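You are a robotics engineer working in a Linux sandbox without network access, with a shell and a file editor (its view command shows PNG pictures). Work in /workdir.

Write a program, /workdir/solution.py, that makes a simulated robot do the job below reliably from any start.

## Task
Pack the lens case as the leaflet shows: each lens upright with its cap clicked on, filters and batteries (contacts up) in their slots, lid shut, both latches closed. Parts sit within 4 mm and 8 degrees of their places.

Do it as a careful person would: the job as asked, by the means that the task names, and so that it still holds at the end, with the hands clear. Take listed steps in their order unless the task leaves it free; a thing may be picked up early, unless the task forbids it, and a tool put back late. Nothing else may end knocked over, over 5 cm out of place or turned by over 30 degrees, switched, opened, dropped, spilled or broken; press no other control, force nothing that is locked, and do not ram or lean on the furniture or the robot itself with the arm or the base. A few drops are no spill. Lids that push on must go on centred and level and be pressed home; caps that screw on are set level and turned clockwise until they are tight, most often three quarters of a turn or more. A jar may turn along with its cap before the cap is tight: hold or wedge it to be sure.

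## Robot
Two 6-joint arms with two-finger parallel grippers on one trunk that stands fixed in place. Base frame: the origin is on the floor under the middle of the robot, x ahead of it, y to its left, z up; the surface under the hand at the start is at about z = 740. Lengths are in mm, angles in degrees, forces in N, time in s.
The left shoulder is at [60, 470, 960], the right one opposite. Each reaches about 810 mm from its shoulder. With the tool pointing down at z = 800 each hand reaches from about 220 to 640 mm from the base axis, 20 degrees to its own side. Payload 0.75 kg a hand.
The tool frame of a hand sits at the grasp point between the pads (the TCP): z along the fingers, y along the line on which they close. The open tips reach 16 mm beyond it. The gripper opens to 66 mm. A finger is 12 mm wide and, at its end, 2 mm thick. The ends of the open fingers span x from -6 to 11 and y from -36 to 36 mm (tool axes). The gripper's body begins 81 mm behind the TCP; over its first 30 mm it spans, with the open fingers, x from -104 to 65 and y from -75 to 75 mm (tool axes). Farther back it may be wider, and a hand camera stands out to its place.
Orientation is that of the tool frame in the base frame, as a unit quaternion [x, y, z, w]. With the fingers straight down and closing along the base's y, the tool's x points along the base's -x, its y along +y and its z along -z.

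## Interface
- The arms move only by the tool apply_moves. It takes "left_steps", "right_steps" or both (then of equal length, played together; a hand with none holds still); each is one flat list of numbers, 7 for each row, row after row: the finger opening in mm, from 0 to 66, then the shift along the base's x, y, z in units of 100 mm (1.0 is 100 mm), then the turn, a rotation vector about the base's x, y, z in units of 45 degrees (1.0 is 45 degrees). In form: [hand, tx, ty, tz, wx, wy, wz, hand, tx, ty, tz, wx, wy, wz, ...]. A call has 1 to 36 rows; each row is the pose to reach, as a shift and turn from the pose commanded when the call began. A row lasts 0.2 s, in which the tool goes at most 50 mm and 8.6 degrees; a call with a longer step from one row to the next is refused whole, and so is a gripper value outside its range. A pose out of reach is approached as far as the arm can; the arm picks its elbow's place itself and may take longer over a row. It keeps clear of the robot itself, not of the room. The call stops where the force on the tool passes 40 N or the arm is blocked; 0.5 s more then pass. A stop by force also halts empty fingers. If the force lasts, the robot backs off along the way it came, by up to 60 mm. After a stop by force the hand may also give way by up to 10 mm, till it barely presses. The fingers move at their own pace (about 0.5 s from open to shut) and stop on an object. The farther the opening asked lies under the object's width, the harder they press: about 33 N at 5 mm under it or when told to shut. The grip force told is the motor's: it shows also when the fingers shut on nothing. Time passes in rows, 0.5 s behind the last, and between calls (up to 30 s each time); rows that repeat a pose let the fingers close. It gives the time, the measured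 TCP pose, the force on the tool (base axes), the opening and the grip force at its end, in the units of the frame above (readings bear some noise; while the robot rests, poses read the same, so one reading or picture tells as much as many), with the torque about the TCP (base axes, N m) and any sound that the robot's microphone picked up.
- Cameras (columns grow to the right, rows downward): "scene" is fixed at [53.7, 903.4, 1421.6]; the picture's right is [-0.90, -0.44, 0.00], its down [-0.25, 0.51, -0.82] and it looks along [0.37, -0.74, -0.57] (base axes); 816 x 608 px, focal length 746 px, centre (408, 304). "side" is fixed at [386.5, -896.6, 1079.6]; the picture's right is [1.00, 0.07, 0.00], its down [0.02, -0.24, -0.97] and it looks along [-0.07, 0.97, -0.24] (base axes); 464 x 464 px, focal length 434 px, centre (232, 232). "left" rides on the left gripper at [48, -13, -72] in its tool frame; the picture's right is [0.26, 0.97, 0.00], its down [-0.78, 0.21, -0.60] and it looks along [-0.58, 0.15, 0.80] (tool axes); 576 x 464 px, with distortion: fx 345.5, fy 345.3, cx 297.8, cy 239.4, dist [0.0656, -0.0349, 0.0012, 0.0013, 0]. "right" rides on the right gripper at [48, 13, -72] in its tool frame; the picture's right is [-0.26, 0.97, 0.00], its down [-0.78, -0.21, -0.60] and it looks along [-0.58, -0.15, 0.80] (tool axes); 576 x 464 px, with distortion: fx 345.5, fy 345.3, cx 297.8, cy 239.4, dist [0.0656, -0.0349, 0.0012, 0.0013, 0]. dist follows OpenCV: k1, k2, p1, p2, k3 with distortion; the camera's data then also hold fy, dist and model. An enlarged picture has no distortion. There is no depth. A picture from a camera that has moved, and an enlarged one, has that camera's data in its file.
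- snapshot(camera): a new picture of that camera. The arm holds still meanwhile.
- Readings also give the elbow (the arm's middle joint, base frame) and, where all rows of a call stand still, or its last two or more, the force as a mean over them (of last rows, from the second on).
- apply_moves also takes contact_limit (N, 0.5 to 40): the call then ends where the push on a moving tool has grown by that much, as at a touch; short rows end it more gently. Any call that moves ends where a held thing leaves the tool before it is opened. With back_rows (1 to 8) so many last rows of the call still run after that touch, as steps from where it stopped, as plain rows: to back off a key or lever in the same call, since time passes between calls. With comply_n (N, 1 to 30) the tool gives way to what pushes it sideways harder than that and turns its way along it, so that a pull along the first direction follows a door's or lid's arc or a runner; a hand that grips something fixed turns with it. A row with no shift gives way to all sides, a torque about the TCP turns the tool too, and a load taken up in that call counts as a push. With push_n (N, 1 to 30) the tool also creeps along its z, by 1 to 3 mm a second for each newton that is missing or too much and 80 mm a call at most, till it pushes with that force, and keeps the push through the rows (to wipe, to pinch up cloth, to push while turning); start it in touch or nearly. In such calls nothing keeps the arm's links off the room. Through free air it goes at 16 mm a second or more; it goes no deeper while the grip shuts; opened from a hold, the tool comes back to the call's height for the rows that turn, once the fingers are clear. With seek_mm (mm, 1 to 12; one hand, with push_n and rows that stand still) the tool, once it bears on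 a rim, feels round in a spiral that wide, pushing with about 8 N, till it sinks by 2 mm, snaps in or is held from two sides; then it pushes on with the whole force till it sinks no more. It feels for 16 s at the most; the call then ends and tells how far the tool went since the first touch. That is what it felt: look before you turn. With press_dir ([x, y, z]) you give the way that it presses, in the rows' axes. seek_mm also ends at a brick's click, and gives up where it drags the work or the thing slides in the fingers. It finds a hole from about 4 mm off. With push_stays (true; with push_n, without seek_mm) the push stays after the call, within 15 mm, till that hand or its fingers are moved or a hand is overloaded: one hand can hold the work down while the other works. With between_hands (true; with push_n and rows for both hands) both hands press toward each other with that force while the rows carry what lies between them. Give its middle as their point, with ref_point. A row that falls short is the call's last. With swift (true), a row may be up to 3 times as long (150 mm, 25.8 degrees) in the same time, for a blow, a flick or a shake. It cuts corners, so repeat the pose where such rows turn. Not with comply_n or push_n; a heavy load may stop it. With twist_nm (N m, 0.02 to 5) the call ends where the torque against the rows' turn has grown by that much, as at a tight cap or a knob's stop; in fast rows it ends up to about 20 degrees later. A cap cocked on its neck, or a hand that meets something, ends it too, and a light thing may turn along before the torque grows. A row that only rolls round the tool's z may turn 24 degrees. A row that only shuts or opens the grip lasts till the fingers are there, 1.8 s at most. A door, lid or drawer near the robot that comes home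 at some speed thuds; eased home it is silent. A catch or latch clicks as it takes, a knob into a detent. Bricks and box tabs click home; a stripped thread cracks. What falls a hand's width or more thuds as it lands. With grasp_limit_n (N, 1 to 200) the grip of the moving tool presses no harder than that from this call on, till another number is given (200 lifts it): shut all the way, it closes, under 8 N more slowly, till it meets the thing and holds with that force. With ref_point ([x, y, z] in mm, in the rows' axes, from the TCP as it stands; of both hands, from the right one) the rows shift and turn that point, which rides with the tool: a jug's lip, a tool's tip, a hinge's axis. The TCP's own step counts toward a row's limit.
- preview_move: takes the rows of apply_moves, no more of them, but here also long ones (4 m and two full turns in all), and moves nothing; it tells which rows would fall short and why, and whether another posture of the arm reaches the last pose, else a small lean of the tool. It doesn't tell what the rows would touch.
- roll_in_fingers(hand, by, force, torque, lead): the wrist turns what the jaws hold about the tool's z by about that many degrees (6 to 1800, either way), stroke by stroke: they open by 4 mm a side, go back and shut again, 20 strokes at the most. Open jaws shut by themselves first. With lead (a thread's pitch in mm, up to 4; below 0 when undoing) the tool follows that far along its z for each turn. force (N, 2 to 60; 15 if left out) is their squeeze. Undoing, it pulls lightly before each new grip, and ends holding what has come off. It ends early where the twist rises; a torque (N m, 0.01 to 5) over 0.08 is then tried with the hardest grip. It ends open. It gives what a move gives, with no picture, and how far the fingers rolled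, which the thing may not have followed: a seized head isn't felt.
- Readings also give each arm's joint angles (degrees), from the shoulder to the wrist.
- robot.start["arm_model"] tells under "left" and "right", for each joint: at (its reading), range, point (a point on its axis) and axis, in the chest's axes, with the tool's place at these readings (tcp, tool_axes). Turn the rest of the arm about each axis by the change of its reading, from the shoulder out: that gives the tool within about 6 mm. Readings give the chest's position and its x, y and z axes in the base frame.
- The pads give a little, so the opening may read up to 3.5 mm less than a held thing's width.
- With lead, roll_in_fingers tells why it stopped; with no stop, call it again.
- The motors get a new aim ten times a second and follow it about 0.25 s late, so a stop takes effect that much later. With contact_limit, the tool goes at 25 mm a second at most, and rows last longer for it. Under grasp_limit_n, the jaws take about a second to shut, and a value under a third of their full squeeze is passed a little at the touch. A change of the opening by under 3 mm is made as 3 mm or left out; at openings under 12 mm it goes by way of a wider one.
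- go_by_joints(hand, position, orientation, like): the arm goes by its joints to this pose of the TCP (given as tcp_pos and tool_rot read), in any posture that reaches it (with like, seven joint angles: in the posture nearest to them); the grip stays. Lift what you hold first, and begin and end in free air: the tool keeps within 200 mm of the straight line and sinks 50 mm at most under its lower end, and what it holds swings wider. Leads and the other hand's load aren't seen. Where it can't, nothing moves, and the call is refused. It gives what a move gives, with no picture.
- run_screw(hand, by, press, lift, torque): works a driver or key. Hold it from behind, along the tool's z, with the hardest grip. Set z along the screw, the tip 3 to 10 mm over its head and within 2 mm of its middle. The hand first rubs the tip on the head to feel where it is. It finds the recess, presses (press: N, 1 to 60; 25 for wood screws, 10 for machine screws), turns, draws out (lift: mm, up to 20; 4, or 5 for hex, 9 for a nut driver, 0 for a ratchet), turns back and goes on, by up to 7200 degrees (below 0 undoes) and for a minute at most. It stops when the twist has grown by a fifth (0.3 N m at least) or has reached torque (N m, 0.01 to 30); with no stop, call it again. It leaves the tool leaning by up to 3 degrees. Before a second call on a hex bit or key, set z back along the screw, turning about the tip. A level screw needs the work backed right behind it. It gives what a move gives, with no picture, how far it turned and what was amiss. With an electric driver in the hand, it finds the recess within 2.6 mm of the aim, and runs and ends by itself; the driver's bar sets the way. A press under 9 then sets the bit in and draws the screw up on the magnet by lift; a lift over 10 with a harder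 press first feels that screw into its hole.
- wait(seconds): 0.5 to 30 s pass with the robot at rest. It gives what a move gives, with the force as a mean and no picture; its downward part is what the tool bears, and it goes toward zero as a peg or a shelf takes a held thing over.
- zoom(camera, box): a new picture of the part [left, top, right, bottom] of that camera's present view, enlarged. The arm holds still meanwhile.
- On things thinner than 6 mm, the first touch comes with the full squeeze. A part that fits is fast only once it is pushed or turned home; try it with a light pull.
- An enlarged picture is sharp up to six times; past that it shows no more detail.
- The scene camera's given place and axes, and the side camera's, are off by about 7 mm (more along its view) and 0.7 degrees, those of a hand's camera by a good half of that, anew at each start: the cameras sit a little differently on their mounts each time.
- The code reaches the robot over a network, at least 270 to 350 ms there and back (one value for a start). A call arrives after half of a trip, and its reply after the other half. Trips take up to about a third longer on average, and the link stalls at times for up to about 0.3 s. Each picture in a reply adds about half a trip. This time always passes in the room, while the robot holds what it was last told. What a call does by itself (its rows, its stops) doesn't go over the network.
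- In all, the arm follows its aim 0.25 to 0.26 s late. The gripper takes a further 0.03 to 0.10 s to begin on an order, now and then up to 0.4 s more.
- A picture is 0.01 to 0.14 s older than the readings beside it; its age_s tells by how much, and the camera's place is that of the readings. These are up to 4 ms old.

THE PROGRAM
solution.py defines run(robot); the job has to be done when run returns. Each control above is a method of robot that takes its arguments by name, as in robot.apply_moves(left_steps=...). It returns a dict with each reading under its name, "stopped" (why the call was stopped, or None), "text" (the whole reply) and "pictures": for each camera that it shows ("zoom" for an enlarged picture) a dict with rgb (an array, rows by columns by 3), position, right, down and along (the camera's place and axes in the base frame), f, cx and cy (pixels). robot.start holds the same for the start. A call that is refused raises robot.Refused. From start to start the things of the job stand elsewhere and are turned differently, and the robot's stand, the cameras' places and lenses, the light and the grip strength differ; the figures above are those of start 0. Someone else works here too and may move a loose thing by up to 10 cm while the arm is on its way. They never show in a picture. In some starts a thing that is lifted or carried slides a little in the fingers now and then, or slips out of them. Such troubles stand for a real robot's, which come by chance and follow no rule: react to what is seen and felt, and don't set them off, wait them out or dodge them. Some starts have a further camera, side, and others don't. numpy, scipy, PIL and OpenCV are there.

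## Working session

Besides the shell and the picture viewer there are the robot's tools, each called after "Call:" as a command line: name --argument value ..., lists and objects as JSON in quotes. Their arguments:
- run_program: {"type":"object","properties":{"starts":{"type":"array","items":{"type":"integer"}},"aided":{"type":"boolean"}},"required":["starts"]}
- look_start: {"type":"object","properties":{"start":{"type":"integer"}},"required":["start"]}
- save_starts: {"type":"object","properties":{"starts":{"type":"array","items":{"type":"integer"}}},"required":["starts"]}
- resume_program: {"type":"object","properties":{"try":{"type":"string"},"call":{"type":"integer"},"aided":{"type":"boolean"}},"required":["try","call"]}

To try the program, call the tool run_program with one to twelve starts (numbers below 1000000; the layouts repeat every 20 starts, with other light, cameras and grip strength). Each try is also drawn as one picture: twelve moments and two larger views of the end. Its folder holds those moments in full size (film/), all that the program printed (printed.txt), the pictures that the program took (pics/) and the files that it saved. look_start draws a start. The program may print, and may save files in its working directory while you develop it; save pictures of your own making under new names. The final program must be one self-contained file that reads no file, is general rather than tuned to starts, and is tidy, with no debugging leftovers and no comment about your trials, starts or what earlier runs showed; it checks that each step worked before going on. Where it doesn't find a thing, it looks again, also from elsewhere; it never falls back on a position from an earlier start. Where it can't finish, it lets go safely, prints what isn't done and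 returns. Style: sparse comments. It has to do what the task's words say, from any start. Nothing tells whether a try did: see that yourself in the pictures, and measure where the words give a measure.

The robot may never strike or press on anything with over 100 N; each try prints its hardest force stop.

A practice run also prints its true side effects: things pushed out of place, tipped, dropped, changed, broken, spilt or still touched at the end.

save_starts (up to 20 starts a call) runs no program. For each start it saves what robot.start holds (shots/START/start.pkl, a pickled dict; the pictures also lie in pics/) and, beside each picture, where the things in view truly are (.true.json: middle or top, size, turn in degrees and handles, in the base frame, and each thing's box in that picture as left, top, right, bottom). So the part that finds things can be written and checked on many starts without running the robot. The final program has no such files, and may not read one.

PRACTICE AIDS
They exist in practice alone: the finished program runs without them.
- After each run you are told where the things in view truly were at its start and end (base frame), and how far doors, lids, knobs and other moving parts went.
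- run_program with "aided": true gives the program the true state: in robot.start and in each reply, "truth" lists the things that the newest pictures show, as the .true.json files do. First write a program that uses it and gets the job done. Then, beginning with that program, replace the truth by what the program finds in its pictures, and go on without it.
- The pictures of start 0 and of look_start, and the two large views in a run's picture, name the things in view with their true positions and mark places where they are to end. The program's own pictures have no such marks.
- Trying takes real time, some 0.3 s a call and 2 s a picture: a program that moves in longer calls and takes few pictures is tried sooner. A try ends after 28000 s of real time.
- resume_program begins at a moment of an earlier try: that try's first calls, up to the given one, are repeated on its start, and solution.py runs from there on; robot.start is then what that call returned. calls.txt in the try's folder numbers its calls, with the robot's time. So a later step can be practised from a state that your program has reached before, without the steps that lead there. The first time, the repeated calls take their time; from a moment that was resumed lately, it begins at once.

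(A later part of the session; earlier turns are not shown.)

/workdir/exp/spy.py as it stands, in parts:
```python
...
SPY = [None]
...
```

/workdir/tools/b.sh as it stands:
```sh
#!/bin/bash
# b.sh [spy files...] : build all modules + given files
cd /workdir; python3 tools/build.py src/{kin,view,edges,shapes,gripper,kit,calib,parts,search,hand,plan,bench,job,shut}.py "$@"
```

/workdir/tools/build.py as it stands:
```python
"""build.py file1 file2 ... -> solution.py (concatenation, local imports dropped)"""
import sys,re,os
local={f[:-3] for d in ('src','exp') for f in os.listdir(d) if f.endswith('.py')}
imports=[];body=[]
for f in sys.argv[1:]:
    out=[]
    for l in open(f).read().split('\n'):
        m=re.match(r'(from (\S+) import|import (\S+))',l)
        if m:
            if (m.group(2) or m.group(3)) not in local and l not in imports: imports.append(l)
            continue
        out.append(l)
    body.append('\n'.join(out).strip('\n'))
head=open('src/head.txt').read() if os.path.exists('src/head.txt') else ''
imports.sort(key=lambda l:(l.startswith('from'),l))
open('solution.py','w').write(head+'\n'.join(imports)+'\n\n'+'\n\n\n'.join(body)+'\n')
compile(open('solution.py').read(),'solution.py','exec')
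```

View /workdir/tmp/m.png

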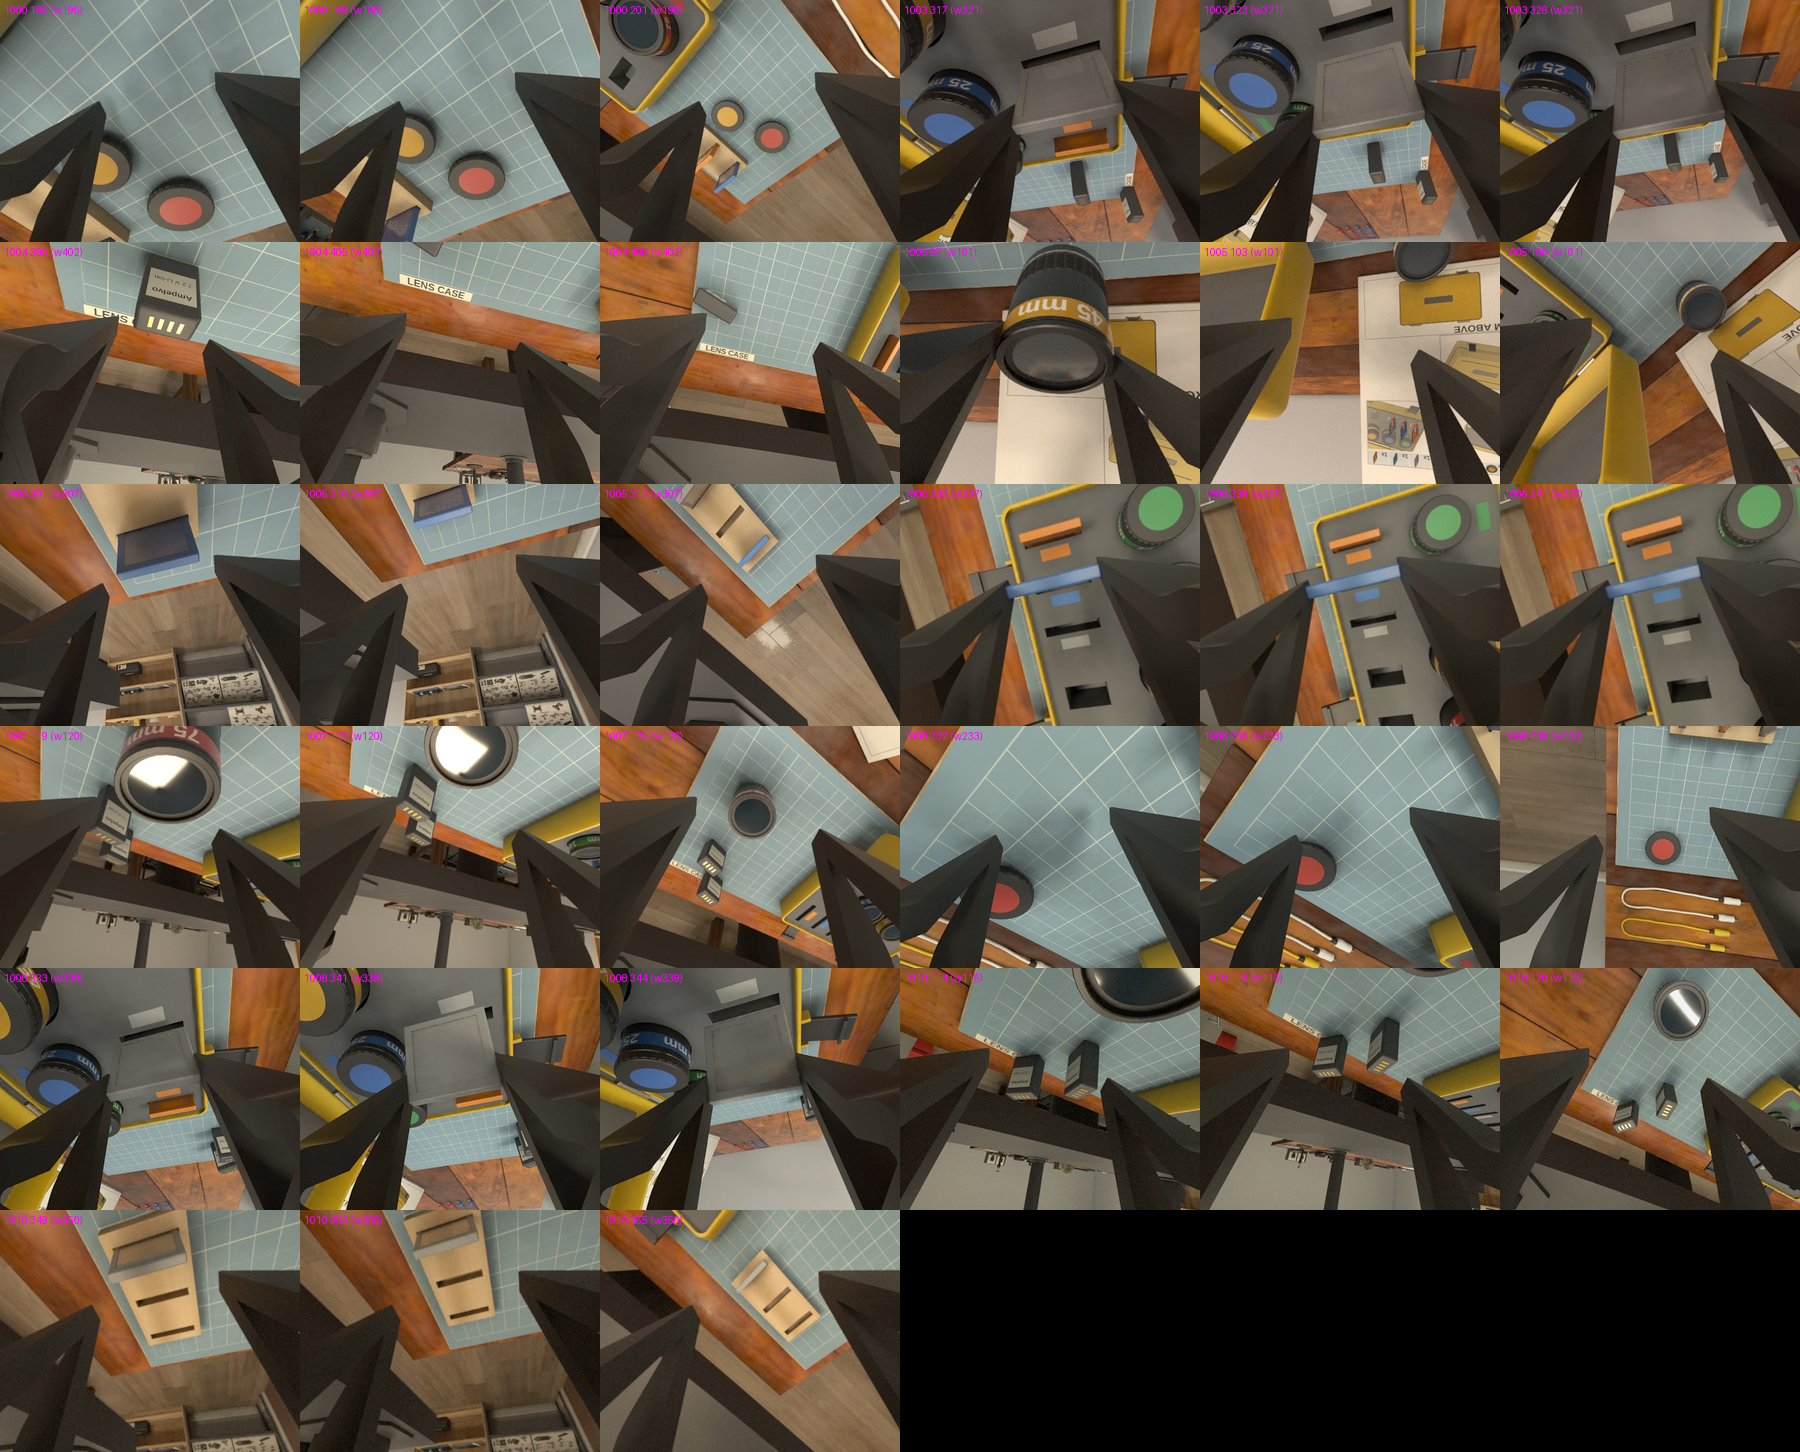

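```bash
cd /workdir; bash tools/b.sh exp/spy.py
```

```text
(no output)
```

Call:
run_program --starts '[1003,1006,1008,1010]' --aided true

```text
start 1003: the program ran to its end; ended at 1136 s after 469 calls; force stops 0; side effects: none; picture: runs/035_start1003/film.png
truly, at the start (base frame, mm): wide lens middle [425.0, 245.0, 776.0], turned -90.0 degrees; normal lens middle [528.0, 388.0, 779.0], turned 26.0 degrees; portrait lens middle [504.0, 213.0, 782.0], turned 6.0 degrees; long lens middle [442.0, 393.0, 785.0], turned -23.0 degrees; amber filter middle [330.0, -245.0, 778.0], turned -90.0 degrees; daylight filter middle [330.0, -295.0, 778.0], turned -90.0 degrees; dense filter middle [330.0, -195.0, 778.0], turned -90.0 degrees; camera battery middle [293.0, 380.0, 779.0], turned 167.0 degrees; camera battery middle [373.0, 259.0, 779.0], turned 0.0 degrees; wide lens cap middle [347.0, -372.0, 756.0], turned -110.0 degrees; normal lens cap middle [442.0, -175.0, 756.0], turned 34.0 degrees; portrait lens cap middle [525.0, -205.0, 756.0], turned -90.0 degrees; long lens cap middle [504.0, -300.0, 756.0], turned 5.0 degrees; left case latch middle [287.0, 105.0, 780.0], turned to 75.0 degrees (shut 0.0, open 75.0); right case latch middle [287.0, -65.0, 780.0], turned to 75.0 degrees (shut 0.0, open 75.0); lens case middle [399.0, 20.0, 773.0], turned -90.0 degrees
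truly, at the end (base frame, mm): wide lens middle [433.0, 123.0, 784.0], turned 62.0 degrees; normal lens middle [433.0, 61.0, 787.0], turned -14.0 degrees; portrait lens middle [433.0, -9.0, 790.0], turned 77.0 degrees; long lens middle [434.0, -83.0, 793.0], turned 150.0 degrees; amber filter middle [355.0, 132.0, 784.0], turned 90.0 degrees; daylight filter middle [355.0, 89.0, 784.0], turned 90.0 degrees; dense filter middle [355.0, 47.0, 784.0], turned 90.0 degrees; camera battery middle [356.0, -80.0, 787.0], turned -90.0 degrees; camera battery middle [356.0, -19.0, 787.0], turned 90.0 degrees; wide lens cap middle [433.0, 123.0, 812.0], turned 123.0 degrees; normal lens cap middle [433.0, 61.0, 818.0], turned -50.0 degrees; portrait lens cap middle [433.0, -9.0, 824.0], turned -163.0 degrees; long lens cap middle [434.0, -83.0, 830.0], turned 146.0 degrees; right case latch middle [307.0, -65.0, 795.0], turned to -0.0 degrees (shut 0.0, open 75.0); left case latch middle [308.0, 105.0, 795.0], turned to -0.0 degrees (shut 0.0, open 75.0); leaflet middle [692.0, 392.0, 873.0], turned -87.0 degrees
truly, parts that move: left case latch turns from 0 (shut) to 75 (open) degrees: 75 at the start, -0 to 75 on the way, -0 at the end; right case latch turns from 0 (shut) to 75 (open) degrees: 75 at the start, -0 to 75 on the way, -0 at the end; lens case lid turns from 0 (shut) to 100 (open) degrees: 100 at the start, -0 to 100 on the way, -0 at the end
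The case is packed, shut and latched.

start 1006: the program ran to its end; ended at 1331 s after 542 calls; force stops 0; side effects: none; picture: runs/035_start1006/film.png
truly, at the start (base frame, mm): wide lens middle [367.0, 296.0, 776.0], turned -112.0 degrees; normal lens middle [452.0, 289.0, 779.0], turned -108.0 degrees; portrait lens middle [555.0, 313.0, 782.0], turned 100.0 degrees; long lens middle [495.0, 436.0, 785.0], turned 82.0 degrees; amber filter middle [330.0, -195.0, 778.0], turned -90.0 degrees; daylight filter middle [330.0, -245.0, 778.0], turned -90.0 degrees; dense filter middle [330.0, -145.0, 778.0], turned -90.0 degrees; camera battery middle [313.0, 430.0, 779.0], turned -92.0 degrees; camera battery middle [228.0, 363.0, 759.0], turned -110.0 degrees; wide lens cap middle [555.0, -220.0, 756.0], turned 73.0 degrees; normal lens cap middle [322.0, -317.0, 756.0], turned 40.0 degrees; portrait lens cap middle [488.0, -136.0, 756.0], turned -18.0 degrees; long lens cap middle [422.0, -257.0, 756.0], turned -166.0 degrees; right case latch middle [287.0, -15.0, 780.0], turned to 75.0 degrees (shut 0.0, open 75.0); left case latch middle [287.0, 155.0, 780.0], turned to 75.0 degrees (shut 0.0, open 75.0); lens case lid middle [552.0, 70.0, 882.0], turned to 100.0 degrees (shut 0.0, open 100.0)
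truly, at the end (base frame, mm): wide lens middle [433.0, 172.0, 784.0], turned 77.0 degrees; normal lens middle [434.0, 110.0, 787.0], turned 47.0 degrees; long lens middle [434.0, -32.0, 793.0], turned -116.0 degrees; amber filter middle [355.0, 181.0, 784.0], turned 90.0 degrees; daylight filter middle [355.0, 139.0, 784.0], turned 90.0 degrees; dense filter middle [356.0, 99.0, 784.0], turned 90.0 degrees; camera battery middle [356.0, 29.0, 787.0], turned 90.0 degrees; camera battery middle [356.0, -31.0, 787.0], turned -90.0 degrees; wide lens cap middle [433.0, 172.0, 812.0], turned 134.0 degrees; normal lens cap middle [434.0, 110.0, 818.0], turned -65.0 degrees; portrait lens cap middle [434.0, 43.0, 824.0], turned -72.0 degrees; long lens cap middle [434.0, -32.0, 830.0], turned 0.0 degrees; right case latch middle [307.0, -15.0, 795.0], turned to -0.0 degrees (shut 0.0, open 75.0); left case latch middle [307.0, 155.0, 795.0], turned to -0.0 degrees (shut 0.0, open 75.0); white lead middle [640.0, -226.0, 743.0]; leaflet middle [724.0, 468.0, 873.0], turned -84.0 degrees
truly, parts that move: right case latch turns from 0 (shut) to 75 (open) degrees: 75 at the start, -0 to 75 on the way, -0 at the end; left case latch turns from 0 (shut) to 75 (open) degrees: 75 at the start, -0 to 75 on the way, -0 at the end; lens case lid turns from 0 (shut) to 100 (open) degrees: 100 at the start, -0 to 100 on the way, -0 at the end
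The case is packed, shut and latched.

start 1008: the program ran to its end; ended at 1041 s after 437 calls; force stops 0; side effects: none; picture: runs/035_start1008/film.png
truly, at the start (base frame, mm): wide lens middle [310.0, 476.0, 762.0], turned 177.0 degrees; normal lens middle [514.0, 398.0, 779.0], turned -41.0 degrees; portrait lens middle [511.0, 213.0, 782.0], turned -24.0 degrees; long lens middle [359.0, 314.0, 785.0], turned 89.0 degrees; amber filter middle [330.0, -245.0, 778.0], turned -90.0 degrees; daylight filter middle [330.0, -295.0, 778.0], turned -90.0 degrees; dense filter middle [330.0, -195.0, 778.0], turned -90.0 degrees; camera battery middle [285.0, 283.0, 779.0], turned -90.0 degrees; camera battery middle [287.0, 329.0, 779.0], turned 123.0 degrees; wide lens cap middle [583.0, -341.0, 752.0], turned -87.0 degrees; normal lens cap middle [445.0, -188.0, 756.0], turned 123.0 degrees; portrait lens cap middle [548.0, -239.0, 756.0], turned -140.0 degrees; long lens cap middle [444.0, -315.0, 756.0], turned -136.0 degrees; left case latch middle [287.0, 105.0, 780.0], turned to 75.0 degrees (shut 0.0, open 75.0); lens case lid middle [552.0, 20.0, 882.0], turned to 100.0 degrees (shut 0.0, open 100.0); lens case middle [399.0, 20.0, 773.0], turned -90.0 degrees
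truly, at the end (base frame, mm): wide lens middle [433.0, 124.0, 784.0], turned 49.0 degrees; normal lens middle [432.0, 61.0, 787.0], turned -88.0 degrees; portrait lens middle [433.0, -8.0, 790.0], turned 68.0 degrees; long lens middle [434.0, -82.0, 793.0], turned -77.0 degrees; amber filter middle [355.0, 131.0, 784.0], turned 90.0 degrees; daylight filter middle [355.0, 89.0, 784.0], turned 90.0 degrees; dense filter middle [354.0, 47.0, 784.0], turned 90.0 degrees; camera battery middle [356.0, -80.0, 787.0], turned 90.0 degrees; camera battery middle [355.0, -20.0, 787.0], turned -90.0 degrees; wide lens cap middle [433.0, 124.0, 812.0], turned -42.0 degrees; normal lens cap middle [432.0, 61.0, 818.0], turned 61.0 degrees; portrait lens cap middle [433.0, -8.0, 824.0], turned 177.0 degrees; long lens cap middle [434.0, -82.0, 830.0], turned 147.0 degrees; right case latch middle [307.0, -65.0, 795.0], turned to -0.0 degrees (shut 0.0, open 75.0); left case latch middle [307.0, 105.0, 795.0], turned to -0.0 degrees (shut 0.0, open 75.0); white lead middle [640.0, -276.0, 743.0]
truly, parts that move: left case latch turns from 0 (shut) to 75 (open) degrees: 75 at the start, -0 to 75 on the way, -0 at the end; lens case lid turns from 0 (shut) to 100 (open) degrees: 100 at the start, -0 to 100 on the way, -0 at the end; right case latch turns from 0 (shut) to 75 (open) degrees: 75 at the start, -0 to 75 on the way, -0 at the end
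The case is packed, shut and latched.

start 1010: the program ran to its end; ended at 1123 s after 465 calls; force stops 0; side effects: none; picture: runs/035_start1010/film.png
truly, at the start (base frame, mm): wide lens middle [358.0, 208.0, 776.0], turned 29.0 degrees; normal lens middle [508.0, 391.0, 779.0], turned -61.0 degrees; portrait lens middle [542.0, 238.0, 782.0], turned -69.0 degrees; long lens middle [418.0, 364.0, 785.0], turned -126.0 degrees; amber filter middle [330.0, -245.0, 778.0], turned -90.0 degrees; daylight filter middle [330.0, -295.0, 778.0], turned -90.0 degrees; dense filter middle [330.0, -195.0, 778.0], turned -90.0 degrees; camera battery middle [360.0, 293.0, 779.0], turned 101.0 degrees; camera battery middle [295.0, 330.0, 779.0], turned 57.0 degrees; wide lens cap middle [417.0, -204.0, 756.0], turned -36.0 degrees; normal lens cap middle [562.0, -371.0, 756.0], turned -89.0 degrees; portrait lens cap middle [525.0, -205.0, 756.0], turned -90.0 degrees; long lens cap middle [446.0, -283.0, 756.0], turned -99.0 degrees; right case latch middle [287.0, -65.0, 780.0], turned to 75.0 degrees (shut 0.0, open 75.0); lens case lid middle [552.0, 20.0, 882.0], turned to 100.0 degrees (shut 0.0, open 100.0); left case latch middle [287.0, 105.0, 780.0], turned to 75.0 degrees (shut 0.0, open 75.0)
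truly, at the end (base frame, mm): wide lens middle [433.0, 122.0, 784.0], turned 178.0 degrees; normal lens middle [434.0, 61.0, 787.0], turned 26.0 degrees; long lens middle [434.0, -80.0, 793.0], turned 51.0 degrees; amber filter middle [355.0, 132.0, 784.0], turned 90.0 degrees; daylight filter middle [356.0, 89.0, 784.0], turned 90.0 degrees; dense filter middle [355.0, 48.0, 784.0], turned 90.0 degrees; camera battery middle [354.0, -80.0, 787.0], turned -90.0 degrees; camera battery middle [356.0, -21.0, 787.0], turned 90.0 degrees; wide lens cap middle [433.0, 122.0, 812.0], turned -127.0 degrees; normal lens cap middle [434.0, 61.0, 818.0], turned -160.0 degrees; portrait lens cap middle [434.0, -8.0, 824.0], turned -149.0 degrees; long lens cap middle [434.0, -80.0, 830.0], turned 53.0 degrees; right case latch middle [307.0, -65.0, 795.0], turned to -0.0 degrees (shut 0.0, open 75.0); left case latch middle [307.0, 105.0, 795.0], turned to -0.0 degrees (shut 0.0, open 75.0); white lead middle [640.0, -276.0, 743.0]
truly, parts that move: right case latch turns from 0 (shut) to 75 (open) degrees: 75 at the start, -0 to 75 on the way, -0 at the end; lens case lid turns from 0 (shut) to 100 (open) degrees: 100 at the start, -0 to 100 on the way, -0 at the end; left case latch turns from 0 (shut) to 75 (open) degrees: 75 at the start, -0 to 75 on the way, -0 at the end
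The case is packed, shut and latched.
```

```bash
cd /workdir && bash tools/b.sh && cmp solution.py old/solution_v7.py && echo same && wc solution.py
```

```text
same
  2318  14373 110883 solution.py
```

```bash
cd /workdir && ls; ls tries 2>/dev/null | tail -20; awk 'length>130{print FILENAME": "FNR": "length}' solution.py
```

```text
exp
old
pics
runs
shots
solution.py
src
start0
tmp
tools
solution.py: 497: 132
solution.py: 1434: 133
solution.py: 1542: 132
solution.py: 1934: 132
solution.py: 2223: 131
```

```bash
cd /workdir; python3 tools/sm.py 035_start1003 035_start1006 035_start1008 035_start1010 2>&1 | cut -c1-200 | head -70
```

```text
035_start1003 grf@293+67[stopped in row 5 (right,search,put*2,seek] ba@381+32[seek] END cpu 64@469[]
035_start1006 bll@63+22[seek] grc@130+54[put*2] amf@267+45[put*2] grf@335+47[put*2,seek*2,it has jammed] ba@382+28[seek] ba@410+78[put*3,seek] END cpu 74@542[]
035_start1008 yel@81+23[seek] rec@216+44[it is not where it was ,search] END cpu 62@437[]
035_start1010 yel@88+34[it is not where it was ,search,seek] amf@280+29[seek] ba@354+28[seek] END cpu 62@465[]
```

```bash
cd /workdir && grep -n "#" solution.py | cut -c1-170 | head -80; echo; grep -n -i "print\|open(\|truth\|pickle\|debug\|note(" solution.py | cut -c1-160
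```

```text
460:# The rail, the wrist, the bracket on its two levels, and the camera.
485:# The world frame is the mat's: its origin lies under the middle of the case as first seen, x points to the hinge.
543:# info is on the camera's pose, score the weight of all matched edges, share the matched part of the case's.
681:# Colours as (log red/green, log blue/green, log brightness) against the mat's: middle and spread.

2318:    print("Not done: " + "; ".join(undone) if undone else "The case is packed, shut and latched.")
```

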